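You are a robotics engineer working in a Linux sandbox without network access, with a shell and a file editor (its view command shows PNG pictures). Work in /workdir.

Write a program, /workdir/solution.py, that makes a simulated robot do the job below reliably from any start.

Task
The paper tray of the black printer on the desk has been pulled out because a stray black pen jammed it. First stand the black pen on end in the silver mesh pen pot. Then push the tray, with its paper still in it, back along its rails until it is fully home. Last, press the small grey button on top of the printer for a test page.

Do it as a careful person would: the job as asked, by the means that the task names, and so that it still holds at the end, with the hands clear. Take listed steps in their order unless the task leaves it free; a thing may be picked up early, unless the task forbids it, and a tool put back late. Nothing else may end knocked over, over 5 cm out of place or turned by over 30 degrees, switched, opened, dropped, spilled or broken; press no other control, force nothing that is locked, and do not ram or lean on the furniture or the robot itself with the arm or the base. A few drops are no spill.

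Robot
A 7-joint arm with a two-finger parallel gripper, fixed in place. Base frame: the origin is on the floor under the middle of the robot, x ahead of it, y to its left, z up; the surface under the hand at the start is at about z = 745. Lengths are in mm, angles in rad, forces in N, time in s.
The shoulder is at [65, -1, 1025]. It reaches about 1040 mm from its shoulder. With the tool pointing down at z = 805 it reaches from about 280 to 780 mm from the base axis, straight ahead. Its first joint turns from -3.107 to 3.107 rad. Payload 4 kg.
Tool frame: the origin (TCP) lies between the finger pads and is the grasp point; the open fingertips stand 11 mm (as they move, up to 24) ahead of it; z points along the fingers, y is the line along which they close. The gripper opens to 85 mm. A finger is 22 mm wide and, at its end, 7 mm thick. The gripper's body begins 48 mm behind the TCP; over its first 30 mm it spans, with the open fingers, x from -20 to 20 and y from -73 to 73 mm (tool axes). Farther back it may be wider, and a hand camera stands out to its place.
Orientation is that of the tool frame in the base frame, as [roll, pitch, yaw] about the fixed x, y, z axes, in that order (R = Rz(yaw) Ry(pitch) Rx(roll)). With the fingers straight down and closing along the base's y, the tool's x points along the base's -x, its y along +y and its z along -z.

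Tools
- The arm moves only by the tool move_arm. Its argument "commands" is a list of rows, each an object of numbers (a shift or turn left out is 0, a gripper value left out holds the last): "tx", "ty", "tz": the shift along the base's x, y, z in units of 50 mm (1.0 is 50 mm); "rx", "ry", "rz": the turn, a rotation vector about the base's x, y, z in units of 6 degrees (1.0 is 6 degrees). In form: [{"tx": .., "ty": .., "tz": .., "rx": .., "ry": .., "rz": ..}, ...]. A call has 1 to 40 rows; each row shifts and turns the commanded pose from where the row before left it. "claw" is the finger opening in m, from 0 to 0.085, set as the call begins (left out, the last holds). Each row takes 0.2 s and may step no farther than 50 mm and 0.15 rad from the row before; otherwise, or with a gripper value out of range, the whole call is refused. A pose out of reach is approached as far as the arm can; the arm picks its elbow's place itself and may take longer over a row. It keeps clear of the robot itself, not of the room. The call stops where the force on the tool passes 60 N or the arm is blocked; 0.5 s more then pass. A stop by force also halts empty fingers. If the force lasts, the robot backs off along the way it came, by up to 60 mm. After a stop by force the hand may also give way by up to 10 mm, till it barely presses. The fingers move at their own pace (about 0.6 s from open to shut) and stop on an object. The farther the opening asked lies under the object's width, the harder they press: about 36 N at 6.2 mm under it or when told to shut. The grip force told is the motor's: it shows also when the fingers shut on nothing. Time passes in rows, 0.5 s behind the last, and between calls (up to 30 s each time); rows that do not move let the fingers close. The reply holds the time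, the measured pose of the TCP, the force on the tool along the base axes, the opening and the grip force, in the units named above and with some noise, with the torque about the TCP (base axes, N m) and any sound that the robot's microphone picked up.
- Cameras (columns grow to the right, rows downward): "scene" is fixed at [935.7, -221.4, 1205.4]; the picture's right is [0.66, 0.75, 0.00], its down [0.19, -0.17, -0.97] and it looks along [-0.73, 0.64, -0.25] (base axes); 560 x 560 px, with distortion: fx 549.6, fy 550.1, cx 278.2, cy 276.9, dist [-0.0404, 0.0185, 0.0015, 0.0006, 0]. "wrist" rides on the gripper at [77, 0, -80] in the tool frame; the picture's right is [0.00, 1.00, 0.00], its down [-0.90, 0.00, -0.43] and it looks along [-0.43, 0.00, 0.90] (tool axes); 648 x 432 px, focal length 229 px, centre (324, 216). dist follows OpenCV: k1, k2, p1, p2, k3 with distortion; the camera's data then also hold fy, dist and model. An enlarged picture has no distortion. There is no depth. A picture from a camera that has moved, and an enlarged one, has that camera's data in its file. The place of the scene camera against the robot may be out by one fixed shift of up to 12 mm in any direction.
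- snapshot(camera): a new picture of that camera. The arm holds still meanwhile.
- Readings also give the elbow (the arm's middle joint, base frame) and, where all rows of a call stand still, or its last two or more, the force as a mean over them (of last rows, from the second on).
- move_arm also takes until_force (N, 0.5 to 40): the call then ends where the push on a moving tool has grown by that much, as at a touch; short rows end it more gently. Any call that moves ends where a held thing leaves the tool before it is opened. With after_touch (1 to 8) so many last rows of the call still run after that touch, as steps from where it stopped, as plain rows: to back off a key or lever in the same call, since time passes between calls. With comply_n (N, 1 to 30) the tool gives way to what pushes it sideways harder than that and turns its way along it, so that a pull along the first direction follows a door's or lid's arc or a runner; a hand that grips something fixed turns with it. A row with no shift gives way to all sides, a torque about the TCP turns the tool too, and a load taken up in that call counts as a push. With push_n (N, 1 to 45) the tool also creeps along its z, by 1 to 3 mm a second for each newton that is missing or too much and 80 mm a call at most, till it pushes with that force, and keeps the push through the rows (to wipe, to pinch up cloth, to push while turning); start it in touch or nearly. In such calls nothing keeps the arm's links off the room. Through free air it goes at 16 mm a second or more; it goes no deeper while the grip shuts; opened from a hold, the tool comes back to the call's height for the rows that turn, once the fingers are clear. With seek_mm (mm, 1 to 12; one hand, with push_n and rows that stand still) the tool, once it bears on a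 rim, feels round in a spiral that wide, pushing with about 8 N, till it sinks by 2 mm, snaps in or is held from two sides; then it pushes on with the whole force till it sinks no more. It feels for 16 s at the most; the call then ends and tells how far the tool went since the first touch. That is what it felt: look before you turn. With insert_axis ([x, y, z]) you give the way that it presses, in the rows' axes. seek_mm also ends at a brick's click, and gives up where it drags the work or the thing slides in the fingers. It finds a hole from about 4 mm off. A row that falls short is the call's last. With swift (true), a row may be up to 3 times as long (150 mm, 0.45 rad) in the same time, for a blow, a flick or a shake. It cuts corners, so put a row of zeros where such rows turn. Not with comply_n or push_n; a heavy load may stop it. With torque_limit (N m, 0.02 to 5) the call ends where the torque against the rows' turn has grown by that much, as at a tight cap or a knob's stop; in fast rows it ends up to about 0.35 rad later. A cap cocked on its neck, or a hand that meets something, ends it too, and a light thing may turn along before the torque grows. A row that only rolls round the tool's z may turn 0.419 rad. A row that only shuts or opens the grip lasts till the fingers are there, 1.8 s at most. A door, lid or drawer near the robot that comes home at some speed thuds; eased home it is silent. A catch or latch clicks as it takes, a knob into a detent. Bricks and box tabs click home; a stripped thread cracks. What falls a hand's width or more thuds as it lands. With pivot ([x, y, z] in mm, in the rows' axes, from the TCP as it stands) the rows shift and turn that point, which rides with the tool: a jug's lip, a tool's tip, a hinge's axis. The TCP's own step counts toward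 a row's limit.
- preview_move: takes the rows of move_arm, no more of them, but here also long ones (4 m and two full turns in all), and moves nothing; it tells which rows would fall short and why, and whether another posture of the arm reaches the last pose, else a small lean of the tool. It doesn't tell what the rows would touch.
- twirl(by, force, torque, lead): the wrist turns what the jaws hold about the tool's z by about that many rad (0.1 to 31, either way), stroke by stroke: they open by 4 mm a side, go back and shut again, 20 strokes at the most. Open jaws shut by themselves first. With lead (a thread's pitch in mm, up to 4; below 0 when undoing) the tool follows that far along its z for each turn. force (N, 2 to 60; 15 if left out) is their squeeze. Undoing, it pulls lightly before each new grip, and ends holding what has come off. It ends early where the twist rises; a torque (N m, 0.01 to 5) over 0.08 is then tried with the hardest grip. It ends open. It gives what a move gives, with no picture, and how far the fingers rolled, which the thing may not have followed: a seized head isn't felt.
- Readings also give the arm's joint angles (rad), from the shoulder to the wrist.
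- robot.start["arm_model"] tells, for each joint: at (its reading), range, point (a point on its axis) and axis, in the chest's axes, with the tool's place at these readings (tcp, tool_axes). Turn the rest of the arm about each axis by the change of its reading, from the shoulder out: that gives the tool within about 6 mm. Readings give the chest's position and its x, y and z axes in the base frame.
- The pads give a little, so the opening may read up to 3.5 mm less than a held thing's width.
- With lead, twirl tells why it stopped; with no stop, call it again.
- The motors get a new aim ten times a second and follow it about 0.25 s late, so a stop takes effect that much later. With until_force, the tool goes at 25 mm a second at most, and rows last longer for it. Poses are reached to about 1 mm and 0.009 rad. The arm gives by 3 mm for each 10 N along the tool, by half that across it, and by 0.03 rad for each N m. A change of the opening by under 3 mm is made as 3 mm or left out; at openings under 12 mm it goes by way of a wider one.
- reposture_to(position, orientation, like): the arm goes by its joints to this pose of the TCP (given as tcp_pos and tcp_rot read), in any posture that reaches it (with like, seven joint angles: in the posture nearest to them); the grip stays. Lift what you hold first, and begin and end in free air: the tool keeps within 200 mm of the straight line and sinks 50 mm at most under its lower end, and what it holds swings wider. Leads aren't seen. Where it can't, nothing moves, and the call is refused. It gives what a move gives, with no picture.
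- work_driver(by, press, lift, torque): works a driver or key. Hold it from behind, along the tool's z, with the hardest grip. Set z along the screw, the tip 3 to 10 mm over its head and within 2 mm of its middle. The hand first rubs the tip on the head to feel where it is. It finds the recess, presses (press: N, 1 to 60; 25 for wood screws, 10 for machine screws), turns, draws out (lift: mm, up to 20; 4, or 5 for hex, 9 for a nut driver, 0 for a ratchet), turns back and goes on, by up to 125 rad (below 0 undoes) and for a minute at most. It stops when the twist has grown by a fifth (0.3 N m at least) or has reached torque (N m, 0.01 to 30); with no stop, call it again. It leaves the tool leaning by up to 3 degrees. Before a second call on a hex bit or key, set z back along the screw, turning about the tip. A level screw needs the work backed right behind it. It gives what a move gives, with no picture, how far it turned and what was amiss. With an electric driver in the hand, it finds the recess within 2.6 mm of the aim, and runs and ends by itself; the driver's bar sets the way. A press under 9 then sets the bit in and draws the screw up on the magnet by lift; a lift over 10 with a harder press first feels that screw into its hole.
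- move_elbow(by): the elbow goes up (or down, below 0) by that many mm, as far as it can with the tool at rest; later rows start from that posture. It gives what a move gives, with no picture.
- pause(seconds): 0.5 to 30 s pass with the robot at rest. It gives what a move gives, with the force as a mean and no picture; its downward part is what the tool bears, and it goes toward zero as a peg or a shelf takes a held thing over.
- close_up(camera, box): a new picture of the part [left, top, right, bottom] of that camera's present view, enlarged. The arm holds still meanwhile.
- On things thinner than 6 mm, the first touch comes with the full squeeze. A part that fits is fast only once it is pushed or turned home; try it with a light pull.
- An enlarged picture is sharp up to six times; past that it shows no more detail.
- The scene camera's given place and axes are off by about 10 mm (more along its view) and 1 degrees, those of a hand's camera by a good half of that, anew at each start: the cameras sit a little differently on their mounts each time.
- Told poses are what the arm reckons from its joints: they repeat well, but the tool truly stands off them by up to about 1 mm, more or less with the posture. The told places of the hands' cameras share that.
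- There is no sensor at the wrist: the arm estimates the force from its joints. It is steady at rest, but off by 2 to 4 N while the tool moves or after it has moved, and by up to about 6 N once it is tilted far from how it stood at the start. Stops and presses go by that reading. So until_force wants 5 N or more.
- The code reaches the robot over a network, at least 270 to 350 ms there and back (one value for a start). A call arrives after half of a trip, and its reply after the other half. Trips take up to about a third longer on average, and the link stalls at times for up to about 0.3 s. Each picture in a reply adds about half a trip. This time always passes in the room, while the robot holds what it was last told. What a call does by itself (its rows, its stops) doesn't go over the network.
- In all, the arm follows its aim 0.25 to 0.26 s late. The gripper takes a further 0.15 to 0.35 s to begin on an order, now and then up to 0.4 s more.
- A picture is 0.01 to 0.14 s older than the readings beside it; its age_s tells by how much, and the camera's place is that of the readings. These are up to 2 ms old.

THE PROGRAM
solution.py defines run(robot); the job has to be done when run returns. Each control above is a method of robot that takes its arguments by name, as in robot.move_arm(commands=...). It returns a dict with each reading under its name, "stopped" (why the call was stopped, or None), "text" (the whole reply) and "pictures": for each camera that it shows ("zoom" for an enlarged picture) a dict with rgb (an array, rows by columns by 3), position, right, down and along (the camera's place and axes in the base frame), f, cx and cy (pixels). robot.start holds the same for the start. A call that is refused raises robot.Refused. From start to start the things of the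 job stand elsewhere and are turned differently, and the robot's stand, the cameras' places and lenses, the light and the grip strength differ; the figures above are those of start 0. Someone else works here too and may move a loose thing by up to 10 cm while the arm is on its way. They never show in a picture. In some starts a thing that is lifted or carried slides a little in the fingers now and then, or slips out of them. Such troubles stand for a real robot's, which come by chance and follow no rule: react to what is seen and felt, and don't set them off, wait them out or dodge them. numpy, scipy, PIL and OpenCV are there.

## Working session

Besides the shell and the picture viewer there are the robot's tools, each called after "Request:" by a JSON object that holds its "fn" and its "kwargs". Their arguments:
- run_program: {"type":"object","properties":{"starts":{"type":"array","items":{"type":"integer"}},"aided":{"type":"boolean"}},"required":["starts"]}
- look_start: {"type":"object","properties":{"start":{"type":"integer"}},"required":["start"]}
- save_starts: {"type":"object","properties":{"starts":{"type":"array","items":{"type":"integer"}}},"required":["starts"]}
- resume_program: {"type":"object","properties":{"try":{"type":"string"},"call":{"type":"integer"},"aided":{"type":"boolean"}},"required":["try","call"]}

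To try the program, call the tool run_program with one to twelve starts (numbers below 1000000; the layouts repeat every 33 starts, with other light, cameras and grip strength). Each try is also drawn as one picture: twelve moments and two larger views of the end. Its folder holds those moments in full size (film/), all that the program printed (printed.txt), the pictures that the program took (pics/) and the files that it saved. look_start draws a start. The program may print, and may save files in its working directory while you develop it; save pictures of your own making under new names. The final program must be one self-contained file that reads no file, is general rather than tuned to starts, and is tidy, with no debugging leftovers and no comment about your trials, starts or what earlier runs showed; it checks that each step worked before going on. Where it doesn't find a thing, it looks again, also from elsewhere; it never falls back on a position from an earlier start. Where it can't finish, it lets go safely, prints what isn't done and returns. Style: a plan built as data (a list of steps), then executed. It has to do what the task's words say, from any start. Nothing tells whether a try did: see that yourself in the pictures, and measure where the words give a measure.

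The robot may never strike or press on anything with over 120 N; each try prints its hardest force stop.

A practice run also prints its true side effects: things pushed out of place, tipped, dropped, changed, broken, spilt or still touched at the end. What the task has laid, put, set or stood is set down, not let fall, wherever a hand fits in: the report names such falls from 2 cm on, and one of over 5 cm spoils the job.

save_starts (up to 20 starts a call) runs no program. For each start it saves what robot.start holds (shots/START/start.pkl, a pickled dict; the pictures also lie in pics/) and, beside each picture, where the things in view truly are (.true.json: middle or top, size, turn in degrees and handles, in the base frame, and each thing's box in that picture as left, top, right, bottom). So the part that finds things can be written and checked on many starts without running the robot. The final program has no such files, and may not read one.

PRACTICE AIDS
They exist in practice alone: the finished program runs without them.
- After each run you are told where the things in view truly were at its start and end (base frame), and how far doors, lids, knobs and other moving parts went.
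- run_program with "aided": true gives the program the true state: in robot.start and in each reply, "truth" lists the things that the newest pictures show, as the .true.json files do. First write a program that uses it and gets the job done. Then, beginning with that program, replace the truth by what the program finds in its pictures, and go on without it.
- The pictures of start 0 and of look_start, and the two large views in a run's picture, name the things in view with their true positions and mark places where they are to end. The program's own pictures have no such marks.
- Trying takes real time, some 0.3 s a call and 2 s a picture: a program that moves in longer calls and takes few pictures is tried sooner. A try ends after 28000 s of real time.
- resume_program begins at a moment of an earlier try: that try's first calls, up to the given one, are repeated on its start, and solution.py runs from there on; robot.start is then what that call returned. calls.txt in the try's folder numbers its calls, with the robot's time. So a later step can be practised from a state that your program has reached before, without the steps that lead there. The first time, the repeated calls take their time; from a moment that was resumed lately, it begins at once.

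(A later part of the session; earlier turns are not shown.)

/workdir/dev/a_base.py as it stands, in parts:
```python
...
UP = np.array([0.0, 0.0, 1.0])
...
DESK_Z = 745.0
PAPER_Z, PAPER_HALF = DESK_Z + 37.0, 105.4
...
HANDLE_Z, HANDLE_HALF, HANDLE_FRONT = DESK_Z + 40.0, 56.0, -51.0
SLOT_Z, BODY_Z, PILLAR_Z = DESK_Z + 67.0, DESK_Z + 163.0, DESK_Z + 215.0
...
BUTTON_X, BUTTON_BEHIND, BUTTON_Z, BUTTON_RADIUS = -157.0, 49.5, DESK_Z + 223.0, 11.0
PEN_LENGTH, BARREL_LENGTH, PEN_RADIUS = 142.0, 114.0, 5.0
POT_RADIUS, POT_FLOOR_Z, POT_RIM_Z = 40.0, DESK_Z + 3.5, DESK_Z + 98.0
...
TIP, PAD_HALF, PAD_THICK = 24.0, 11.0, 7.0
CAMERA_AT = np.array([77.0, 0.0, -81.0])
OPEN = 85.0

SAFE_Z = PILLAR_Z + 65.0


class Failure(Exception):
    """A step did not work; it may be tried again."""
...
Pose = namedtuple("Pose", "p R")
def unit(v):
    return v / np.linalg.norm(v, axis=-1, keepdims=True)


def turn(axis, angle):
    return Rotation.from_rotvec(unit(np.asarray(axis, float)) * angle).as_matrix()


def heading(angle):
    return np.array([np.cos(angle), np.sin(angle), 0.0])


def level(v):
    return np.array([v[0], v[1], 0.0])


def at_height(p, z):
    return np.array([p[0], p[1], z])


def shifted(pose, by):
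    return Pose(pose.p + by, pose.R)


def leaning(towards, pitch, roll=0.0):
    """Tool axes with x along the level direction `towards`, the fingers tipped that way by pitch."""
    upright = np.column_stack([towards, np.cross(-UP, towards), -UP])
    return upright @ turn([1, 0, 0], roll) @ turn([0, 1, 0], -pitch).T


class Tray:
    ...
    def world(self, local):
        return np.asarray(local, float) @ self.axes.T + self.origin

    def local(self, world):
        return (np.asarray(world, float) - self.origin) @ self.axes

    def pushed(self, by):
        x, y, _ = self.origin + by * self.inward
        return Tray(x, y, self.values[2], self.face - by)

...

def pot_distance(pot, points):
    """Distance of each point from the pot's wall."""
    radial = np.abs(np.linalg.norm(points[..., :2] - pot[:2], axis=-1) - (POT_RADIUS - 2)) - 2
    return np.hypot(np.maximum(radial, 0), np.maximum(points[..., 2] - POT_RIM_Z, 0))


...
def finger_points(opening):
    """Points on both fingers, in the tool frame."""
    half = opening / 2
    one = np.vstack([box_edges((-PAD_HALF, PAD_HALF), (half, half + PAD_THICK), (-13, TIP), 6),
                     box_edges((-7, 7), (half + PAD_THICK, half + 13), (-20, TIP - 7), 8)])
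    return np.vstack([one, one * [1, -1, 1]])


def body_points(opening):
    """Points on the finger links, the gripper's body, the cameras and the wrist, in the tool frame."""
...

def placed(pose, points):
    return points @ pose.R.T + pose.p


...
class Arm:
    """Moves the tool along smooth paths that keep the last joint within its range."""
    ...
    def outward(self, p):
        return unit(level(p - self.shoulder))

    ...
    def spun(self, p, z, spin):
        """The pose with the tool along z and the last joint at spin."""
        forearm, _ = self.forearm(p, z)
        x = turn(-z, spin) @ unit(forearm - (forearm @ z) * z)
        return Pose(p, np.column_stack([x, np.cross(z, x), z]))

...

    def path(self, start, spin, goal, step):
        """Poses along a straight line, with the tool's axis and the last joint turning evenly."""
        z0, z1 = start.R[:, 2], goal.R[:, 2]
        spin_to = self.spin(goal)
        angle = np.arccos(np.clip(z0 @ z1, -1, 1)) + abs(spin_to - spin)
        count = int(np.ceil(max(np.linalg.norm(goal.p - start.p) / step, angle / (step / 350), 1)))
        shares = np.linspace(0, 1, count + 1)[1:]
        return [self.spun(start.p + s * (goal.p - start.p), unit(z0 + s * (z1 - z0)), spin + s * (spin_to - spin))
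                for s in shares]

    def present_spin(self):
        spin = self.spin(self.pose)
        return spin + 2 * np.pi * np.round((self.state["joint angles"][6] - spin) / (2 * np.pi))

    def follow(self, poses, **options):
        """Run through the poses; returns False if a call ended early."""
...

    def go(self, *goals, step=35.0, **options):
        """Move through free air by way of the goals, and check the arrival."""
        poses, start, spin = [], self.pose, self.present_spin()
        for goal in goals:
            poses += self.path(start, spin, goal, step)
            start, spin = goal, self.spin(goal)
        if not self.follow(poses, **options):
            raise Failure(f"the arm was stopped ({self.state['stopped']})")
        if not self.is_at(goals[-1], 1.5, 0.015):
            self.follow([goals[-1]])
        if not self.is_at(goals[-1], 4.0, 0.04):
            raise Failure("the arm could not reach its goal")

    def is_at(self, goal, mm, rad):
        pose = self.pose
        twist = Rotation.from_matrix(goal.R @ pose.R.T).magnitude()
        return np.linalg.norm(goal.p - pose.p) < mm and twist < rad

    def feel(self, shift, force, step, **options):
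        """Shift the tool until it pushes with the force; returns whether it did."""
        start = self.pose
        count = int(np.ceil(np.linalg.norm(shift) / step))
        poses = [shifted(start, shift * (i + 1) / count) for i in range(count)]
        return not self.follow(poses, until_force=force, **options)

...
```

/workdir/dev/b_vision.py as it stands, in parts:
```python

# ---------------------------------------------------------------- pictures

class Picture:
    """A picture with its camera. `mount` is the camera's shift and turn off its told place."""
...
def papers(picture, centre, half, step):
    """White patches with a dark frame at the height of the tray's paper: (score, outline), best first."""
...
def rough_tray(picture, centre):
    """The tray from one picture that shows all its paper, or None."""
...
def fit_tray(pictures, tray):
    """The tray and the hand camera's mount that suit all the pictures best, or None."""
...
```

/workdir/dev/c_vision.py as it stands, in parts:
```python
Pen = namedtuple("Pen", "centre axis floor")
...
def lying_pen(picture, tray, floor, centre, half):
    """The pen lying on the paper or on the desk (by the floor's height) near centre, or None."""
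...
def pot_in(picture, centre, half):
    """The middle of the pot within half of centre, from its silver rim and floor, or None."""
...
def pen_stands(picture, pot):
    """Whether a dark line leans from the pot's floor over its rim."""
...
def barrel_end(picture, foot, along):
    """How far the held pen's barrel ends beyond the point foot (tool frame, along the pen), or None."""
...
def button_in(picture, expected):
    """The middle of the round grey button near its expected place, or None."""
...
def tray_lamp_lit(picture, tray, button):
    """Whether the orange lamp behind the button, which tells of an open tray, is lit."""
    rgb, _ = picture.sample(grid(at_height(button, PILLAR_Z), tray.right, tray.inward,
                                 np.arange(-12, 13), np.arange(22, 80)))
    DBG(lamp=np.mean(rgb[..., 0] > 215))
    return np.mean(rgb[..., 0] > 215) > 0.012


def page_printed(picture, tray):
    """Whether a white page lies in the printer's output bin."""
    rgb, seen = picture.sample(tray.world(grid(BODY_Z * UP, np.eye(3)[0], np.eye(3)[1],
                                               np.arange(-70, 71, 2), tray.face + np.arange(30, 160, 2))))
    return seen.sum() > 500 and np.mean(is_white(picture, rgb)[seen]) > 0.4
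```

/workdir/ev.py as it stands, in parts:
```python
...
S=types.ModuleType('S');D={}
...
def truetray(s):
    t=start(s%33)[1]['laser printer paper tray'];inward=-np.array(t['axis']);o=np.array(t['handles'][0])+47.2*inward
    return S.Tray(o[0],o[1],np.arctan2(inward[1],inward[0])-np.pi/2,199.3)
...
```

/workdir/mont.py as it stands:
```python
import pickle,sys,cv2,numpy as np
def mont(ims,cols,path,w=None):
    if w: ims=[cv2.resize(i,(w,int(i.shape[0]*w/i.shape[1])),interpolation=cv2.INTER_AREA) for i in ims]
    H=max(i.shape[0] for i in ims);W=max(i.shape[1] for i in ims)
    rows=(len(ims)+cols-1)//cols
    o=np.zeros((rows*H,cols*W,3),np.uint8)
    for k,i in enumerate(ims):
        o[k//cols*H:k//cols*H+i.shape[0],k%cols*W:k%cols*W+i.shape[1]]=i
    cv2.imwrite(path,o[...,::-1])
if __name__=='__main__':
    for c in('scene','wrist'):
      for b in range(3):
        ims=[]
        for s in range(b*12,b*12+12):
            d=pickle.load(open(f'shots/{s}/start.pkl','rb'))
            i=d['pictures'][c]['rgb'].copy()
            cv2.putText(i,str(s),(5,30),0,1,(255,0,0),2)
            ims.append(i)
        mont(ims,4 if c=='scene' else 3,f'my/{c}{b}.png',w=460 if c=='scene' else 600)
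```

View /workdir/my/a.png

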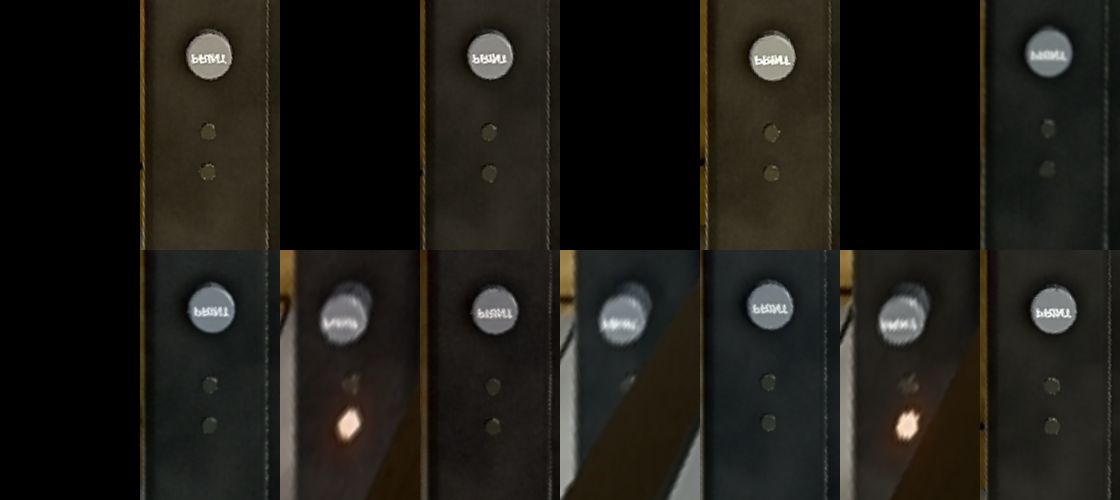

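```bash
cd /workdir && python - <<'E'
s=open('dev/a_base.py').read()
a=s.index('    def go(self');b=s.index('    def is_at')
s=s[:a]+'''    def route(self, goals, step):
        poses, start, spin = [], self.pose, self.present_spin()
        for goal in goals:
            poses += self.path(start, spin, goal, step)
            start, spin = goal, self.spin(goal)
        return poses

    def go(self, *goals, step=35.0, **options):
        """Move through free air by way of the goals, and check the arrival."""
        if not self.follow(self.route(goals, step), **options):
            raise Failure(f"the arm stopped early ({self.state['stopped']})")
        if not self.is_at(goals[-1], 1.5, 0.015):
            self.follow([goals[-1]])
        if not self.is_at(goals[-1], 4.0, 0.04):
            raise Failure("the arm could not reach its goal")

    def step(self, *shifts, step=10.0):
        """Shift the tool by each of the shifts in turn."""
        start = self.pose
        self.go(*[shifted(start, shift) for shift in np.cumsum(shifts, axis=0)], step=step)

'''+s[b:]
a=s.index('    def path(self')
s=s[:a]+'''    def drawn_up(self, pose, height, back):
        """The pose raised to at least that height and drawn back towards the robot."""
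        return shifted(pose, max(height - pose.p[2], 0) * UP - back * self.outward(pose.p))

    def viewing(self, target, distance, lean, spin):
        """The pose from which the hand camera sees the target ahead of the fingers."""
        z = unit(np.tan(lean) * self.outward(target) - UP)
        p = target - distance * z
        for _ in range(4):
            p = target - self.spun(p, z, spin).R @ (CAMERA_AT + distance * unit(np.array([-0.12, 0, 1])))
        return self.spun(p, z, spin)

'''+s[a:]
a=s.index('    def feel(self')
s=s[:a]+'''    def feel(self, shift, force, step):
        """Shift the tool until it pushes with the force; returns the way that was left to go."""
        start = self.pose
        count = int(np.ceil(np.linalg.norm(shift) / step))
        if self.follow([shifted(start, shift * (i + 1) / count) for i in range(count)], until_force=force):
            return 0.0
        return max((start.p + shift - self.pose.p) @ unit(shift), 0.0)

    def touch_down(self, depth, slack, step=1.0):
        """Lower the tool onto what is expected at that depth; returns how far above that it stopped."""
        expected = self.pose.p[2] - depth
        for force in (5, 8):
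            self.feel((expected - slack - self.pose.p[2]) * UP, force, step)
            if self.pose.p[2] < expected + slack / 2:
                break
            self.follow([shifted(self.pose, 3 * UP)])
        return self.pose.p[2] - expected

    def grip(self, opening):
        self.state = self.robot.move_arm(commands=[{}] * 4, claw=opening / 1000)
        LOG(self, [], {'claw': opening})
'''
s=s.replace('''SAFE_Z = PILLAR_Z + 65.0

''','')
s=s.replace('''def pot_distance(pot, points):
    """Distance of each point from the pot's wall."""
    radial = np.abs(np.linalg.norm(points[..., :2] - pot[:2], axis=-1) - (POT_RADIUS - 2)) - 2
    return np.hypot(np.maximum(radial, 0), np.maximum(points[..., 2] - POT_RIM_Z, 0))
''','''def pot_distance(pot, points, filled=False):
    """Distance of each point from the pot's wall, or from the room that it takes with the pen in it."""
    radius = np.linalg.norm(points[..., :2] - pot[:2], axis=-1)
    beside = radius - POT_RADIUS - 10 if filled else np.abs(radius - POT_RADIUS + 2) - 2
    above = points[..., 2] - (POT_FLOOR_Z + PEN_LENGTH if filled else POT_RIM_Z)
    return np.hypot(np.maximum(beside, 0), np.maximum(above, 0))
''')
s=s.replace('''def placed(pose''','''def hand_points(opening):
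    return np.vstack([finger_points(opening), body_points(opening)])


def placed(pose''')
s=s.replace('''CAMERA_AT =''','''CORNER = np.array([-PAD_HALF, 0.0, TIP])
CAMERA_AT =''')
open('dev/a_base.py','w').write(s)
E
cat > dev/d_plan.py <<'E'


# ---------------------------------------------------------------- choosing poses

Grasp = namedtuple("Grasp", "pose opening grip along length")


def pen_points(grasp):
    """Points along the held pen from its top to its foot, in the tool frame."""
    return grasp.grip + np.linspace(grasp.length - PEN_LENGTH, grasp.length, 15)[:, None] * grasp.along


def cheapest(options):
    """The choice of the cheapest (cost, choice), or None."""
    return min(options, key=lambda option: option[0], default=(0, None))[1]


def grasps(arm, clearance, pen):
    """Ways to take the pen near one end, with the fingers tipped towards the other, as (cost, grasp)."""
    holds = [(35, 45), (25, 45), (45, 45), (15, 45), (35, 38), (25, 38), (45, 38), (35, 30), (45, 30)]
    for opening in (28, 20):
        fingers, body = finger_points(opening), body_points(opening)
        for sign, (pitch, offset), roll in itertools.product((1, -1), holds, (0, -5, 5, -10, 10)):
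            along = sign * pen.axis
            R = leaning(along, np.radians(pitch), np.radians(roll))
            grip = pen.centre - offset * along
            down = np.cross(along, R[:, 1])
            p = grip - R @ CORNER
            pose = Pose(p + down * (pen.floor + 0.5 - (p + fingers @ R.T)[:, 2].min()) / down[2], R)
            ease = min(arm.ease(pose), arm.ease(shifted(pose, HOVER * UP)))
            near, far = clearance(placed(pose, fingers)), clearance(placed(pose, body))
            if ease > 0 and near > 2.5 and far > 6:
                cost = (2 * (1 - ease) + abs(pitch - 33) / 15 + abs(roll) / 5 + (45 - offset) / 12
                        + (28 - opening) / 8 + max(0, 8 - near) / 3 + max(0, 18 - far) / 6)
                yield cost, Grasp(pose, opening, (grip - pose.p) @ R, along @ R, offset + PEN_LENGTH / 2)


def rakes(arm, clearance, pen, goal):
    """Ways to pull the pen towards the goal with the shut fingertips, as (cost, (pose, pull))."""
    across = np.cross(pen.axis, UP)
    across *= np.sign((goal - pen.centre) @ across)
    fingers, body = finger_points(0), body_points(0)
    for offset, beyond in itertools.product((0, -25, 25, -45, 45), (17, 12, 4)):
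        spot = at_height(pen.centre + offset * pen.axis - beyond * across, pen.floor + (1 if beyond > 10 else 9))
        for pitch, swing, spin in itertools.product((0.15, 0.4, 0.65, 0.9), (0, -0.6, 0.6), (0, -1, 1, -1.7, 1.7)):
            R = arm.spun(spot, unit(np.tan(pitch) * turn(UP, swing) @ arm.outward(spot) - UP), spin).R
            tips = fingers @ R.T
            lowest = tips[tips[:, 2] < tips[:, 2].min() + 3].mean(axis=0)
            pose = Pose(spot - at_height(lowest, tips[:, 2].min()), R)
            ease = min(arm.ease(pose), arm.ease(shifted(pose, 30 * UP)))
            if ease < 0:
                continue
            ends = [pose, shifted(pose, RAKE * across), shifted(pose, 15 * UP)]
            near, far = (min(clearance(placed(end, points)) for end in ends) for points in (fingers, body))
            if near > 2.5 and far > 8:
                cost = (2 * (1 - ease) + abs(offset) / 25 + (17 - beyond) / 4 + pitch
                        + max(0, 6 - near) / 3 + max(0, 18 - far) / 6)
                yield cost, (pose, RAKE * across)


def placements(arm, tray, pot, grasp):
    """Poses that stand the held pen on the pot's floor, leaning away from the hand, as (cost, pose)."""
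    foot, hand = pen_points(grasp)[-1], hand_points(RELEASE)
    held = np.column_stack([grasp.along, [0, 1, 0], np.cross(grasp.along, [0, 1, 0])])
    for azimuth, lean in itertools.product(np.radians(np.arange(0, 360, 10)), np.radians([9, 5])):
        along, side = np.sin(lean) * heading(azimuth) - np.cos(lean) * UP, np.cross(-UP, heading(azimuth))
        R = np.column_stack([along, side, np.cross(along, side)]) @ held.T
        pose = Pose(at_height(pot, POT_FLOOR_Z) - R @ foot, R)
        ease = min(arm.ease(pose), arm.ease(shifted(pose, ABOVE_POT * UP)))
        room, gap = tray.distance(placed(pose, hand)).min(), pot_distance(pot, placed(pose, hand)).min()
        if ease > 0 and room > 15:
            cost = 4 * (1 - ease) + abs(arm.spin(pose) - arm.present_spin()) + max(0, 60 - room) / 10 - gap / 5
            yield cost, pose


HOVER, ABOVE_POT, RELEASE, RAKE = 60.0, 125.0, 30.0, 50.0


# ---------------------------------------------------------------- the job

class Job:
    """What is known about the things, and the steps of the plan."""

    def __init__(self, robot):
        self.robot, self.arm = robot, Arm(robot)
        self.mount = np.zeros(6)
        self.tray = self.pot = self.pen = self.grasp = self.button = None
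        self.pen_in_pot = False

    # Looking and moving.

    def look(self):
        self.arm.state = self.robot.snapshot(camera="wrist")
        KEEP(self)
        return Picture(self.arm.state["pictures"]["wrist"], self.mount, self.arm.pose, self.arm.width)

    def view(self, target, distance, lean=0.2, spin=None):
        """A picture of the target from above, with the hand tipped as far as the arm needs."""
        spin = np.clip(self.arm.present_spin(), -2.2, 2.2) if spin is None else spin
        poses = [self.arm.viewing(target, distance, lean + more, spin) for more in (0, 0.1, -0.1, 0.2, -0.2, 0.35)]
        self.travel(max(poses, key=lambda pose: min(self.arm.ease(pose), 0.5)))
        return self.look()

    def holds_pen(self):
        return self.grasp is not None and 5 < self.arm.width < 16

    def clearance(self, points):
        """The least distance of the points from the tray, the printer and the pot."""
        if self.tray is None:
            return points[..., 2].min() - BUTTON_Z
        nearest = self.tray.distance(points).min()
        return nearest if self.pot is None else min(nearest, pot_distance(self.pot, points, self.pen_in_pot).min())

    def travel(self, goal, opening=None):
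        """Go to the goal by the lowest way that keeps the hand and the pen clear."""
        arm, start = self.arm, self.arm.pose
        shape = hand_points(arm.width if opening is None else opening)
        if self.holds_pen():
            shape = np.vstack([shape, pen_points(self.grasp)])
        room = min(25, self.clearance(placed(start, shape)), self.clearance(placed(goal, shape))) - 2
        ease = min(0.1, arm.ease(start), arm.ease(goal)) - 0.1
        for height, back in sorted(itertools.product(DESK_Z + np.arange(120, 400, 40), (0, 40, 90, 160)), key=sum):
            way = [arm.drawn_up(start, height, back), arm.drawn_up(goal, height, back), goal]
            poses = arm.route(way, 15)
            if (min(map(arm.ease, poses)) > ease
                    and self.clearance(np.vstack([placed(pose, shape) for pose in poses])) > room):
                claw = {} if opening is None else {"claw": opening / 1000}
                LOG(f"travel {height} {back} room {room:.0f}")
                return arm.go(*way, step=20 if self.holds_pen() else 35, **claw)
        raise Failure("there is no free way")

    def places_round(self, near, radius):
        """Places on the desk all round the robot, those near the given point first."""
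        ring = [at_height(self.arm.shoulder + radius * heading(a), DESK_Z) for a in np.radians(np.arange(-120, 121, 40))]
        return sorted(ring, key=lambda place: np.linalg.norm(level(place - near)))

    def paper_middle(self):
        return self.tray.world([0, self.tray.face / 2 - 5, PAPER_Z])

    # The tray and the pot.

    def tray_pictures(self):
        """Pictures in which to seek the tray: those of the start, then new ones from all round."""
        start = self.robot.start
        yield [Picture(start["pictures"]["scene"]), Picture(start["pictures"]["wrist"], None, self.arm.pose)]
        for place in self.places_round(self.arm.pose.p, 520):
            yield [self.view(place, 520, 0.3, 0.0)]

    def find_tray(self):
        for pictures in self.tray_pictures():
            found = [paper for picture in pictures for paper in papers(picture, self.arm.shoulder, 950, 3.0)]
            for score, outline in sorted(found, key=lambda paper: -paper[0])[:3]:
                middle = outline.mean(axis=0)
                if score > 0.7 and np.linalg.norm(level(middle - self.arm.shoulder)) < 850:
                    for spin in (np.sign(self.arm.present_spin()) * 1.6, 0.0):
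                        self.tray = rough_tray(self.view(middle, 400, 0.3, spin), middle)
                        if self.tray is not None:
                            return
        raise Failure("the tray is not in sight")

    def measure_tray(self):
        """Fit the tray and the hand camera's mount to pictures from several sides."""
        side = 1 if self.arm.present_spin() > 0 else -1
        pictures = []
        for distance, lean, spin in ((380, 0.3, 1.6), (330, 0.25, 0.0), (340, 0.25, -1.5), (330, 0.55, 0.7)):
            pictures.append(self.view(self.paper_middle(), distance, lean, side * spin))
        fit = fit_tray(pictures, self.tray)
        if fit is None:
            raise Failure("the tray's edges do not fit")
        self.tray, self.mount = fit
        LOG(f"tray {self.tray.values.round(3)} mount {self.mount.round(3)}")

    def find_pot(self):
        """Look for the pot where it last stood, or else from the tray outwards."""
        front = self.tray.world([0, -150, DESK_Z])
        places = [front] + self.places_round(front, 430)
        for place in places if self.pot is None else [self.pot] + places:
            pot = pot_in(self.view(at_height(place, POT_RIM_Z), 290), place, 260)
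            LOG(f"pot {pot}")
            if pot is not None:
                self.pot = pot
                return
        raise Failure("the pen pot is not in sight")

    def look_into_pot(self):
        """Place the pot anew from close above; returns the picture."""
        for _ in range(3):
            picture = self.view(at_height(self.pot, POT_RIM_Z), 230, 0.1)
            pot = pot_in(picture, self.pot, 130)
            LOG(f"pot {pot}")
            if pot is None:
                self.find_pot()
                continue
            moved, self.pot = np.linalg.norm(pot - self.pot), pot
            if moved < 30:
                return picture
        raise Failure("the pen pot does not stay in place")

    # The pen.

    def find_pen(self):
        """Look for the pen on the paper, in the pot and on the desk."""
        self.pen, self.pen_in_pot = None, False
        if self.holds_pen():
            self.lay_pen_down()
        self.grasp = None
        middle = self.paper_middle()
        between = at_height((middle + self.pot) / 2, DESK_Z)
        for lean, spin in ((0.25, None), (0.55, 0.0), (0.0, 0.0)):
            self.pen = lying_pen(self.view(middle, 300, lean, spin), self.tray, PAPER_Z, middle, 170)
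            if self.pen is not None:
                return
            self.pen_in_pot = pen_stands(self.look_into_pot(), self.pot)
            if self.pen_in_pot:
                return
            for place in (self.pot, between):
                self.pen = lying_pen(self.view(place, 360, lean, spin), self.tray, DESK_Z, place, 330)
                if self.pen is not None:
                    return
        raise Failure("the pen is not in sight")

    def pick_pen(self):
        arm, pen = self.arm, self.pen
        LOG(f"pen {pen} local {self.tray.local(pen.centre).round()}")
        grasp = cheapest(grasps(arm, self.clearance, pen))
        if grasp is None:
            self.rake_pen()
            raise Failure("the pen had to be pulled free first")
        LOG(f"grasp open {grasp.opening} along {grasp.along.round(2)} length {grasp.length} z {grasp.pose.R[:, 2].round(2)}")
        self.travel(shifted(grasp.pose, HOVER * UP), grasp.opening)
        seen = lying_pen(self.look(), self.tray, pen.floor, pen.centre, 150)
        LOG(f"seen {seen}")
        grip, side = placed(grasp.pose, grasp.grip), np.cross(pen.axis, UP)
        if seen is None or np.linalg.norm(seen.centre - pen.centre) > 20 or abs(seen.axis @ side) > 0.12:
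            raise Failure("the pen has moved")
        off = (seen.centre + seen.axis * ((grip - seen.centre) @ seen.axis) - grip) @ side
        if abs(off) > 5:
            raise Failure("the pen has moved")
        arm.go(shifted(grasp.pose, off * side + 14 * UP), step=15)
        above = arm.touch_down(14, 6)
        LOG(f"off {off:.1f} above {above:.1f}")
        if above < 3:
            arm.follow([shifted(arm.pose, 1.2 * UP)])
            arm.grip(0)
            self.grasp = grasp
        self.lift()
        if not self.holds_pen():
            raise Failure("the fingers missed the pen")

    def lift(self):
        """Rise from the floor, first drawing whatever lies under the printer's face out of it."""
        shape = hand_points(self.arm.width)
        if self.holds_pen():
            shape = np.vstack([shape, pen_points(self.grasp)])
        depth = self.tray.local(placed(self.arm.pose, shape))[:, 1].max()
        out = np.clip(depth + 20 - self.tray.face, 0, 80)
        self.arm.step(8 * UP, 4 * UP - out * self.tray.inward, (HOVER - 12) * UP)

    def rake_pen(self):
        """Pull a pen that cannot be grasped where it lies towards the open."""
        pen, arm = self.pen, self.arm
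        goal = self.tray.world([0, 60, 0] if pen.floor == PAPER_Z else [0, -140, 0])
        choice = cheapest(rakes(arm, self.clearance, pen, goal))
        if choice is None:
            raise Failure("the pen is out of reach")
        pose, pull = choice
        LOG(f"rake {self.tray.local(pose.p).round()} z {pose.R[:, 2].round(2)} spin {arm.spin(pose):.1f} pull {pull.round()}")
        raised = shifted(pose, 15 * UP)
        self.travel(shifted(raised, pull + 30 * UP), 0)
        arm.go(shifted(raised, pull), raised, step=10)
        arm.feel(-19 * UP, 5, 1.0)
        arm.follow([shifted(arm.pose, 0.7 * UP)])
        arm.feel(pull, 15, 2.5)
        self.lift()

    def lay_pen_down(self):
        """Lay the held pen on the middle of the paper and let go."""
        arm, grasp, middle = self.arm, self.grasp, self.paper_middle()
        along = unit(arm.outward(middle) + self.tray.right * np.sign(self.tray.right @ arm.outward(middle)))
        R = leaning(along, np.arcsin(grasp.along[2]))
        grip = middle + PEN_RADIUS * UP - 45 * along - 20 * self.tray.inward
        self.travel(Pose(grip - R @ grasp.grip + HOVER * UP, R))
        arm.touch_down(HOVER, 8, 2.0)
        arm.follow([shifted(arm.pose, UP)])
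        arm.grip(RELEASE)
        self.grasp = None
        self.lift()

    def carry_pen(self):
        """Bring the pen over the pot, and see how it sits in the fingers."""
        if not self.holds_pen():
            raise Failure("the pen has slipped out")
        picture, grasp = self.look_into_pot(), self.grasp
        end = barrel_end(picture, pen_points(grasp)[-1], grasp.along)
        LOG(f"barrel end {end}")
        if not self.holds_pen():
            raise Failure("the pen has slipped out")

    def lower_pen(self):
        """Lower the pen until its foot rests on the pot's floor."""
        arm = self.arm
        pose = cheapest(placements(arm, self.tray, self.pot, self.grasp))
        if pose is None:
            raise Failure("the pot is out of reach")
        above = shifted(pose, ABOVE_POT * UP)
        self.travel(above)
        entered = arm.feel(-45 * UP, 7, 3.0) < 5
        pot = pot_in(self.look(), self.pot, 130)
        LOG(f"entered {entered} pot {pot}")
        if entered and pot is not None and np.linalg.norm(pot - self.pot) < 12:
            arm.feel(-55 * UP, 7, 3.0)
            left = arm.touch_down(arm.pose.p[2] - pose.p[2], 20)
            LOG(f"left {left:.1f}")
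            KEEP(self, True)
            if left < 20 and self.holds_pen():
                return
        arm.go(above, step=15)
        raise Failure("the pen did not reach the pot's floor")

    def release_pen(self):
        arm = self.arm
        arm.follow([shifted(arm.pose, 1.5 * UP)])
        arm.grip(RELEASE)
        self.grasp = None
        arm.step(20 * UP - 40 * arm.pose.R[:, 2], 90 * UP, step=15)
        self.pen_in_pot = True
        if not pen_stands(self.look_into_pot(), self.pot):
            raise Failure("the pen does not stand in the pot")

    # The tray and the button.

    def pushing(self, y, pitch):
        """The pose with the back of the shut fingers against the handle, which is at y."""
        R = leaning(-self.tray.inward, -pitch)
        return Pose(self.tray.world([0, y, HANDLE_Z]) - R @ (CORNER - [0, 0, 11]), R)

    def push_tray(self):
        arm, hand = self.arm, hand_points(0)
        home = self.tray.face + HANDLE_FRONT - HOME_FACE
        starts = [self.pushing(HANDLE_FRONT - 12, pitch) for pitch in (0.1, 0.0, -0.1, -0.2, -0.3)]
        starts += [self.pushing(HANDLE_FRONT - 12, 0.38)]
        starts = starts[::-1] if home < HANDLE_FRONT + 60 else starts
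        self.travel(max(starts, key=lambda pose: min(pot_distance(self.pot, placed(pose, hand), True).min(), 20)), 0)
        for force in (22, 42):
            if arm.follow(arm.route([self.pushing(home - 7, 0.38)], 5), until_force=force):
                break
        for force in (20, 40):
            arm.feel(14 * self.tray.inward, force, 0.5)
            reached = self.tray.local(placed(arm.pose, CORNER - [0, 0, 11]))[1]
            LOG(f"reached {reached - home:.1f}")
            if reached > home - 1:
                break
        self.tray = self.tray.pushed(max(reached - HANDLE_FRONT, 0))
        arm.step(-40 * self.tray.inward, step=15)
        if abs(reached - home) > 4:
            raise Failure("the tray is not home")

    def find_button(self):
        expected = self.tray.world([BUTTON_X, self.tray.face + BUTTON_BEHIND, BUTTON_Z])
        for distance, lean, spin in ((200, 0.6, 0.0), (240, 0.45, 0.8), (240, 0.45, -0.8)):
            picture = self.view(expected, distance, lean, spin)
            self.button = button_in(picture, expected)
            LOG(f"button {self.button} expected {expected.round(1)}")
            if self.button is not None:
                if tray_lamp_lit(picture, self.tray, self.button):
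                    raise Failure("the printer still shows the tray as open")
                return
        raise Failure("the button is not in sight")

    def press_button(self):
        arm = self.arm
        axes = [leaning(arm.outward(self.button), pitch) for pitch in np.radians(np.arange(15, 60, 5))]
        poses = [Pose(self.button - R @ CORNER, R) for R in axes]
        pose = max(poses, key=lambda pose: min(arm.ease(shifted(pose, 30 * UP)), 0.3))
        for force in (10, 25, 40):
            self.travel(shifted(pose, 30 * UP), 0)
            arm.go(shifted(pose, 5 * UP), step=10)
            arm.feel(-(9 + force / 2) * UP, force, 0.75)
            clicked = "click" in (arm.state.get("heard") or "")
            arm.step(30 * UP)
            printed = page_printed(self.view(self.button, 200, 0.6, 0.0), self.tray)
            LOG(f"clicked {clicked} printed {printed}")
            if clicked or printed:
                return
        raise Failure("the button did not click")

    def move_clear(self):
        """Let go of the pen if it is still held, and rise clear of everything."""
        if self.holds_pen():
            self.lay_pen_down()
        place = self.arm.shoulder + 380 * self.arm.outward(self.arm.pose.p)
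        self.travel(self.arm.spun(at_height(place, BUTTON_Z + 150), -UP, np.clip(self.arm.present_spin(), -2, 2)))


HOME_FACE = -20.8


# ---------------------------------------------------------------- the plan

Step = namedtuple("Step", "name action back_to tries wanted")


def always(job):
    return True


def pen_is_out(job):
    return not job.pen_in_pot


PLAN = [
    Step("find the tray", Job.find_tray, "find the tray", 2, always),
    Step("measure the tray", Job.measure_tray, "find the tray", 3, always),
    Step("find the pen pot", Job.find_pot, "find the pen pot", 2, always),
    Step("find the pen", Job.find_pen, "find the pen", 3, always),
    Step("pick up the pen", Job.pick_pen, "find the pen", 10, pen_is_out),
    Step("carry the pen to the pot", Job.carry_pen, "find the pen", 6, pen_is_out),
    Step("stand the pen on the pot's floor", Job.lower_pen, "carry the pen to the pot", 6, pen_is_out),
    Step("let go of the pen", Job.release_pen, "find the pen", 4, pen_is_out),
    Step("push the tray home", Job.push_tray, "push the tray home", 3, always),
    Step("find the button", Job.find_button, "push the tray home", 3, always),
    Step("press the button", Job.press_button, "find the button", 2, always),
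]


def run(robot):
    job, names = Job(robot), [step.name for step in PLAN]
    failures, index = dict.fromkeys(names, 0), 0
    while index < len(PLAN):
        step = PLAN[index]
        LOG("== " + step.name)
        try:
            if step.wanted(job):
                step.action(job)
            index += 1
        except (Failure, robot.Refused) as trouble:
            print(f"Could not {step.name}: {trouble}.")
            failures[step.name] += 1
            if failures[step.name] >= step.tries:
                break
            index = names.index(step.back_to)
    try:
        job.move_clear()
    except (Failure, robot.Refused) as trouble:
        print(f"Could not move clear: {trouble}.")
    print("Not done: " + ", ".join(names[index:]) + "." if index < len(PLAN) else "The job is done.")
E
cat > dev/log.py <<'E'

import pickle, sys, traceback
SHOTS = []
_F = open('log.txt', 'w')
_print = print
_D = {}
def DBG(**k):
    k.pop('potmap', None); _D.update(k)
def LOG(arm, rows=None, options=None):
    if isinstance(arm, str):
        _print('#', arm, {k: (np.round(v, 2).tolist() if k != 'n' else v) for k, v in _D.items()} or '', file=_F, flush=True); _D.clear(); return
    s = arm.state
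    extra = {k: str(s[k])[:90] for k in ('stopped', 'heard') if s.get(k)}
    _print(f"  t={s['time']} n={len(rows)} {options} p={s['tcp_pos']} F={s['ft_force']} w={s['width']} g={s['finger_force']} q={np.round(s['joint angles'],2).tolist()} ez={s['elbow'][2]:.0f} {extra or ''}", file=_F, flush=True)
def KEEP(job, extra=False):
    arm = job.arm
    if extra and 'truth' not in arm.robot.start: return
    reply = arm.robot.snapshot(camera='wrist') if extra else arm.state
    name = '_'.join(f.name for f in traceback.extract_stack()[-4:-1] if f.name not in ('look', 'view', 'run'))
    pic = dict(reply['pictures']['wrist'])
    pic['rgb'] = cv2.imencode('.png', pic['rgb'])[1]
    SHOTS.append(dict(name=name, pic=pic, pose=tuple(arm.pose), width=arm.width, truth=reply.get('truth'), mount=job.mount, tray=job.tray and job.tray.values, pot=job.pot, grasp=job.grasp and tuple(job.grasp)[1:]))
    o = f'@ {len(SHOTS) - 1} {name} w={arm.width}'
    for t in reply.get('truth') or []:
        if t['name'] == 'pen':
            o += f" pen {t['centre']} {t['yaw']} {t['tilt']}"
            if job.grasp:
                g = job.grasp; c = (t['centre'] - arm.pose.p) @ arm.pose.R - g.grip - (g.length - 71) * g.along
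                o += f" inhand along {c @ g.along:.1f} side {c[1]:.1f} out {c @ np.cross(g.along, [0, 1, 0]):.1f} tilt exp {np.degrees(np.arcsin(-(arm.pose.R @ g.along)[2])):.0f}"
        if t['name'] == 'pen pot': o += f" pot {t['centre']}"
    _print(o, file=_F, flush=True)
    pickle.dump(SHOTS, open('shots.pkl', 'wb'))
def print(*a):
    _print('!!', *a, file=_F, flush=True); _print(str(a[0])[:130])
E
cat > build.py <<'E'
import sys,re
src=''.join(open('dev/'+f).read() for f in('a_base.py','b_vision.py','c_vision.py','d_plan.py'))
if sys.argv[1:]==['final']:
    src=''.join(l for l in src.splitlines(True) if not re.match(r'\s*(LOG|DBG|KEEP)\(',l))
else: src+=open('dev/log.py').read()+''.join(open(f).read() for f in sys.argv[1:])
open('solution.py','w').write(src)
E
python - <<'E'
import re
s=open('/workdir/dev/d_plan.py').read()
s=s.replace("home = self.tray.face + HANDLE_FRONT - HOME_FACE","home = self.tray.face + HANDLE_HOME").replace("HOME_FACE = -20.8","HANDLE_HOME = -30.3")
open('/workdir/dev/d_plan.py','w').write(s)
E
cat > t8.py <<'E'
from ev import *
class R: pass
for s in range(33):
    d,T=start(s);r=R();r.start=d;j=S.Job(r);j.tray=truetray(s);j.pot=np.array(T['pen pot']['centre'])
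    pen=S.Pen(np.array(T['pen']['centre']),S.heading(np.radians(T['pen']['yaw'])),782.)
    t0=time.time();G=sorted(S.grasps(j.arm,j.clearance,pen),key=lambda g:g[0]);t1=time.time()
    o=[s,len(G)]
    if G: g=G[0][1];o+=['%.1f'%G[0][0],g.opening,round(np.degrees(np.arcsin(g.along[2]))),g.length,g.grip.round(1)]
    if len(G)<4:
        K=sorted(S.rakes(j.arm,j.clearance,pen,j.tray.world([0,60,0])),key=lambda g:g[0]);o+=['rakes',len(K),'%.1f'%(time.time()-t1)]
        if K: p,pull=K[0][1];o+=['%.1f'%K[0][0],j.tray.local(p.p).round(),(p.R[:,2]@j.tray.axes).round(2),round(j.arm.spin(p),1),(pull@j.tray.axes).round()]
    print(*o)
E
python t8.py
```

```text
0 92 1.0 28 35 116.0 [-8.4  0.  20.3]
1 44 3.0 28 15 116.0 [-10.3   0.   21.4]
2 71 2.3 28 25 116.0 [-9.1 -0.  19.9]
3 90 1.0 28 35 116.0 [-8.4 -0.  20.3]
4 75 1.0 28 35 116.0 [-8.4 -0.  20.3]
5 84 1.0 28 35 116.0 [-8.4  0.  20.3]
6 41 2.5 28 15 116.0 [-9.8 -0.  19.7]
7 100 1.0 28 35 116.0 [-8.4 -0.  20.3]
8 82 1.4 28 25 116.0 [-9.1  0.  19.9]
9 3 5.7 28 15 116.0 [-10.3   0.   21.4] rakes 185 1.4 1.9 [ 85.  15. 809.] [ 0.14  0.04 -0.99] 0.0 [-14.  48.   0.]
10 53 2.4 28 35 116.0 [-9.5  0.  21.8]
11 0 rakes 212 1.3 2.3 [ 89. 115. 810.] [ 0.01  0.39 -0.92] 1.7 [-49. -10.   0.]
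12 57 1.4 28 25 116.0 [-9.1 -0.  19.9]
13 90 1.0 28 35 116.0 [-8.4  0.  20.3]
14 72 1.0 28 35 116.0 [-8.4  0.  20.3]
15 39 2.5 28 15 116.0 [-9.8 -0.  19.7]
16 90 1.2 28 35 116.0 [-8.4  0.  20.3]
17 90 1.0 28 35 116.0 [-8.4  0.  20.3]
18 0 rakes 165 1.0 0.9 [ 11. 164. 808.] [ 0.01  0.78 -0.62] 1.7 [-26. -42.   0.]
19 61 1.8 28 35 109.0 [-8.4 -0.  20.3]
20 90 1.0 28 35 116.0 [-8.4 -0.  20.3]
21 54 1.9 28 25 116.0 [-9.1  0.  19.9]
22 90 1.0 28 35 116.0 [-8.4  0.  20.3]
23 90 1.0 28 35 116.0 [-8.4 -0.  20.3]
24 6 4.8 28 35 116.0 [-10.5  -0.   23.3]
25 84 1.4 28 25 116.0 [-9.1  0.  19.9]
26 18 4.4 28 25 116.0 [-10.6   0.   23.2]
27 10 4.0 28 15 116.0 [-10.8   0.   23.2]
28 36 2.1 28 15 116.0 [-9.8 -0.  19.7]
29 38 3.5 28 25 109.0 [-9.9  0.  21.6]
30 72 1.9 28 25 116.0 [-9.1 -0.  19.9]
31 95 1.7 28 25 116.0 [-9.1  0.  19.9]
32 96 1.0 28 35 116.0 [-8.4  0.  20.3]
```

```bash
cd /workdir && sed -i 's/holds, (0, -5, 5, -10, 10))/holds, (0, -5, 5))/' dev/d_plan.py && python build.py && python -c "import ast;ast.parse(open('solution.py').read())" && python t8.py | grep rakes
```

```text
9 2 5.7 28 15 116.0 [-10.3   0.   21.4] rakes 185 1.4 1.9 [ 85.  15. 809.] [ 0.14  0.04 -0.99] 0.0 [-14.  48.   0.]
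11 0 rakes 212 1.5 2.3 [ 89. 115. 810.] [ 0.01  0.39 -0.92] 1.7 [-49. -10.   0.]
18 0 rakes 165 1.2 0.9 [ 11. 164. 808.] [ 0.01  0.78 -0.62] 1.7 [-26. -42.   0.]
24 0 rakes 151 1.2 0.9 [ -8. 166. 808.] [-0.14  0.77 -0.62] 1.7 [ 13. -48.   0.]
26 2 4.8 28 15 116.0 [-10.3   0.   21.4] rakes 382 1.4 0.2 [ 23. 137. 809.] [ 0.01  0.15 -0.99] -1.7 [ -9. -49.   0.]
27 2 4.7 28 15 116.0 [-10.3  -0.   21.4] rakes 321 1.5 0.4 [ -7. 147. 810.] [-0.02  0.39 -0.92] -1.7 [-22. -45.   0.]
```

Request:
{"fn": "run_program", "kwargs": {"starts": [3,11,18,5], "aided": true}}

```text
start 3: the program crashed; ended at 4 s after 2 calls; force stops 0; side effects: none; picture: runs/006_start3/film.png
truly, at the start (base frame, mm): pen middle [360.0, 592.0, 787.0], turned -79.0 degrees; pen pot middle [350.0, 200.0, 794.0], turned 90.0 degrees; laser printer paper tray middle [390.0, 571.0, 774.0], slid to 220.0 (shut 0.0, open 246.0); laser printer print button middle [233.0, 725.0, 964.0], slid to -0.0 (shut 0.0, open 3.0); tape dispenser middle [100.0, 610.0, 781.0], turned 170.0 degrees; invoice middle [-50.0, 420.0, 746.0], turned 170.0 degrees
truly, at the end (base frame, mm): pen middle [360.0, 592.0, 787.0], turned -79.0 degrees; pen pot middle [350.0, 200.0, 794.0], turned 90.0 degrees; laser printer paper tray middle [390.0, 571.0, 774.0], slid to 220.0 (shut 0.0, open 246.0); laser printer print button middle [233.0, 725.0, 964.0], slid to -0.0 (shut 0.0, open 3.0); stack of paper middle [390.0, 621.0, 776.0], turned 0.0 degrees; laser printer middle [390.0, 845.0, 852.0], turned 0.0 degrees; tape dispenser middle [100.0, 610.0, 781.0], turned 170.0 degrees
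truly, parts that move: laser printer paper tray slides from 0 (shut) to 246 (open) mm: 220 at the start, 220 to 220 on the way, 220 at the end; laser printer print button slides from 0 (shut) to 3 (open) mm: -0 at the start, -0 to -0 on the way, -0 at the end
Traceback (most recent call last):
  File "solution.py", line 1113, in run
    step.action(job)
    ~~~~~~~~~~~^^^^^
  File "solution.py", line 835, in find_tray
    self.tray = rough_tray(self.view(middle, 400, 0.3, spin), middle)
                           ~~~~~~~~~^^^^^^^^^^^^^^^^^^^^^^^^
  File "solution.py", line 781, in view
    return self.look()
           ~~~~~~~~~^^
  File "solution.py", line 773, in look
    KEEP(self)
    ~~~~^^^^^^
  File "solution.py", line 1147, in KEEP
    SHOTS.append(dict(name=name, pic=pic, pose=tuple(arm.pose), width=arm.width, truth=reply.get('truth'), mount=job.mount, tray=job.tray and job.tray.values, pot=job.pot, grasp=job.grasp and tuple(job.grasp)[1:]))
                                                     ^^^^^^^^
  File "solution.py", line 190, in pose
    return Pose(np.array(self.state["tcp_pos"], float),
                         ~~~~~~~~~~^^^^^^^^^^^
KeyError: 'tcp_pos'

start 11: the program crashed; ended at 6 s after 3 calls; force stops 0; side effects: none; picture: runs/006_start11/film.png
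truly, at the start (base frame, mm): pen middle [476.0, 545.0, 787.0], turned -79.0 degrees; pen pot middle [350.0, 200.0, 794.0], turned 90.0 degrees; laser printer paper tray middle [390.0, 571.0, 774.0], slid to 220.0 (shut 0.0, open 246.0); laser printer print button middle [233.0, 725.0, 964.0], slid to -0.0 (shut 0.0, open 3.0)
truly, at the end (base frame, mm): pen middle [476.0, 545.0, 787.0], turned -79.0 degrees; pen pot middle [350.0, 200.0, 794.0], turned 90.0 degrees; laser printer paper tray middle [390.0, 571.0, 774.0], slid to 220.0 (shut 0.0, open 246.0); laser printer print button middle [233.0, 725.0, 964.0], slid to -0.0 (shut 0.0, open 3.0); stack of paper middle [390.0, 621.0, 776.0], turned 0.0 degrees; laser printer middle [390.0, 845.0, 852.0], turned 0.0 degrees; tape dispenser middle [100.0, 610.0, 781.0], turned 170.0 degrees
truly, parts that move: laser printer paper tray slides from 0 (shut) to 246 (open) mm: 220 at the start, 220 to 220 on the way, 220 at the end; laser printer print button slides from 0 (shut) to 3 (open) mm: -0 at the start, -0 to -0 on the way, -0 at the end
Traceback (most recent call last):
  File "solution.py", line 1113, in run
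    step.action(job)
    ~~~~~~~~~~~^^^^^
  File "solution.py", line 835, in find_tray
    self.tray = rough_tray(self.view(middle, 400, 0.3, spin), middle)
                           ~~~~~~~~~^^^^^^^^^^^^^^^^^^^^^^^^
  File "solution.py", line 781, in view
    return self.look()
           ~~~~~~~~~^^
  File "solution.py", line 773, in look
    KEEP(self)
    ~~~~^^^^^^
  File "solution.py", line 1147, in KEEP
    SHOTS.append(dict(name=name, pic=pic, pose=tuple(arm.pose), width=arm.width, truth=reply.get('truth'), mount=job.mount, tray=job.tray and job.tray.values, pot=job.pot, grasp=job.grasp and tuple(job.grasp)[1:]))
                                                     ^^^^^^^^
  File "solution.py", line 190, in pose
    return Pose(np.array(self.state["tcp_pos"], float),
                         ~~~~~~~~~~^^^^^^^^^^^
KeyError: 'tcp_pos'

start 18: the program crashed; ended at 4 s after 2 calls; force stops 0; side effects: none; picture: runs/006_start18/film.png
truly, at the start (base frame, mm): pen middle [688.0, -440.0, 787.0], turned -122.0 degrees; pen pot middle [250.0, -400.0, 794.0], turned 0.0 degrees; laser printer paper tray middle [621.0, -440.0, 774.0], slid to 220.0 (shut 0.0, open 246.0); laser printer print button middle [775.0, -283.0, 964.0], slid to -0.0 (shut 0.0, open 3.0)
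truly, at the end (base frame, mm): pen middle [688.0, -440.0, 787.0], turned -122.0 degrees; pen pot middle [250.0, -400.0, 794.0], turned 0.0 degrees; laser printer paper tray middle [621.0, -440.0, 774.0], slid to 220.0 (shut 0.0, open 246.0); laser printer print button middle [775.0, -283.0, 964.0], slid to -0.0 (shut 0.0, open 3.0); stack of paper middle [671.0, -440.0, 776.0], turned -90.0 degrees; tape dispenser middle [660.0, -150.0, 781.0], turned 80.0 degrees; laser printer middle [895.0, -440.0, 852.0], turned -90.0 degrees; stapler arm middle [800.0, -129.0, 786.0], turned to -0.0 degrees (shut 0.0, open 9.0)
truly, parts that move: laser printer paper tray slides from 0 (shut) to 246 (open) mm: 220 at the start, 220 to 220 on the way, 220 at the end; laser printer print button slides from 0 (shut) to 3 (open) mm: -0 at the start, -0 to -0 on the way, -0 at the end; stapler arm turns from 0 (shut) to 9 (open) degrees: -0 at the start, -0 to -0 on the way, -0 at the end
Traceback (most recent call last):
  File "solution.py", line 1113, in run
    step.action(job)
    ~~~~~~~~~~~^^^^^
  File "solution.py", line 835, in find_tray
    self.tray = rough_tray(self.view(middle, 400, 0.3, spin), middle)
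                           ~~~~~~~~~^^^^^^^^^^^^^^^^^^^^^^^^
  File "solution.py", line 781, in view
    return self.look()
           ~~~~~~~~~^^
  File "solution.py", line 773, in look
    KEEP(self)
    ~~~~^^^^^^
  File "solution.py", line 1147, in KEEP
    SHOTS.append(dict(name=name, pic=pic, pose=tuple(arm.pose), width=arm.width, truth=reply.get('truth'), mount=job.mount, tray=job.tray and job.tray.values, pot=job.pot, grasp=job.grasp and tuple(job.grasp)[1:]))
                                                     ^^^^^^^^
  File "solution.py", line 190, in pose
    return Pose(np.array(self.state["tcp_pos"], float),
                         ~~~~~~~~~~^^^^^^^^^^^
KeyError: 'tcp_pos'

start 5: the program crashed; ended at 6 s after 2 calls; force stops 0; side effects: none; picture: runs/006_start5/film.png
truly, at the start (base frame, mm): pen middle [580.0, -360.0, 787.0], turned -3.0 degrees; pen pot middle [200.0, -350.0, 794.0], turned 0.0 degrees; laser printer paper tray middle [571.0, -390.0, 774.0], slid to 220.0 (shut 0.0, open 246.0); laser printer print button middle [725.0, -233.0, 964.0], slid to -0.0 (shut 0.0, open 3.0); invoice middle [420.0, 50.0, 746.0], turned 80.0 degrees; mobile phone middle [342.0, 95.0, 751.0], turned 0.0 degrees; computer power button middle [767.0, 82.0, 1055.0], slid to -0.0 (shut 0.0, open 3.0); tape dispenser middle [610.0, -100.0, 781.0], turned 80.0 degrees
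truly, at the end (base frame, mm): pen middle [580.0, -360.0, 787.0], turned -3.0 degrees; pen pot middle [200.0, -350.0, 794.0], turned 0.0 degrees; laser printer paper tray middle [571.0, -390.0, 774.0], slid to 220.0 (shut 0.0, open 246.0); laser printer print button middle [725.0, -233.0, 964.0], slid to -0.0 (shut 0.0, open 3.0); stack of paper middle [621.0, -390.0, 776.0], turned -90.0 degrees; laser printer middle [845.0, -390.0, 852.0], turned -90.0 degrees; tape dispenser middle [610.0, -100.0, 781.0], turned 80.0 degrees
truly, parts that move: laser printer paper tray slides from 0 (shut) to 246 (open) mm: 220 at the start, 220 to 220 on the way, 220 at the end; laser printer print button slides from 0 (shut) to 3 (open) mm: -0 at the start, -0 to -0 on the way, -0 at the end; computer power button slides from 0 (shut) to 3 (open) mm: -0 at the start, -0 to -0 on the way, -0 at the end
Traceback (most recent call last):
  File "solution.py", line 1113, in run
    step.action(job)
    ~~~~~~~~~~~^^^^^
  File "solution.py", line 835, in find_tray
    self.tray = rough_tray(self.view(middle, 400, 0.3, spin), middle)
                           ~~~~~~~~~^^^^^^^^^^^^^^^^^^^^^^^^
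  File "solution.py", line 781, in view
    return self.look()
           ~~~~~~~~~^^
  File "solution.py", line 773, in look
    KEEP(self)
    ~~~~^^^^^^
  File "solution.py", line 1147, in KEEP
    SHOTS.append(dict(name=name, pic=pic, pose=tuple(arm.pose), width=arm.width, truth=reply.get('truth'), mount=job.mount, tray=job.tray and job.tray.values, pot=job.pot, grasp=job.grasp and tuple(job.grasp)[1:]))
                                                     ^^^^^^^^
  File "solution.py", line 190, in pose
    return Pose(np.array(self.state["tcp_pos"], float),
                         ~~~~~~~~~~^^^^^^^^^^^
KeyError: 'tcp_pos'
```

```bash
cd /workdir && python - <<'E'
s=open('dev/d_plan.py').read()
s=s.replace('''        self.arm.state = self.robot.snapshot(camera="wrist")
        KEEP(self)
        return Picture(self.arm.state["pictures"]["wrist"],''','''        reply = self.robot.snapshot(camera="wrist")
        KEEP(self, reply)
        return Picture(reply["pictures"]["wrist"],''').replace("KEEP(self, True)","KEEP(self)")
open('dev/d_plan.py','w').write(s)
s=open('dev/log.py').read()
s=s.replace("def KEEP(job, extra=False):","def KEEP(job, reply=None):").replace("if extra and 'truth'","if reply is None and 'truth'").replace("reply = arm.robot.snapshot(camera='wrist') if extra else arm.state","reply = reply or arm.robot.snapshot(camera='wrist')")
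open('dev/log.py','w').write(s)
E
python build.py; rm -rf runs/006_*
```

```text
(no output)
```

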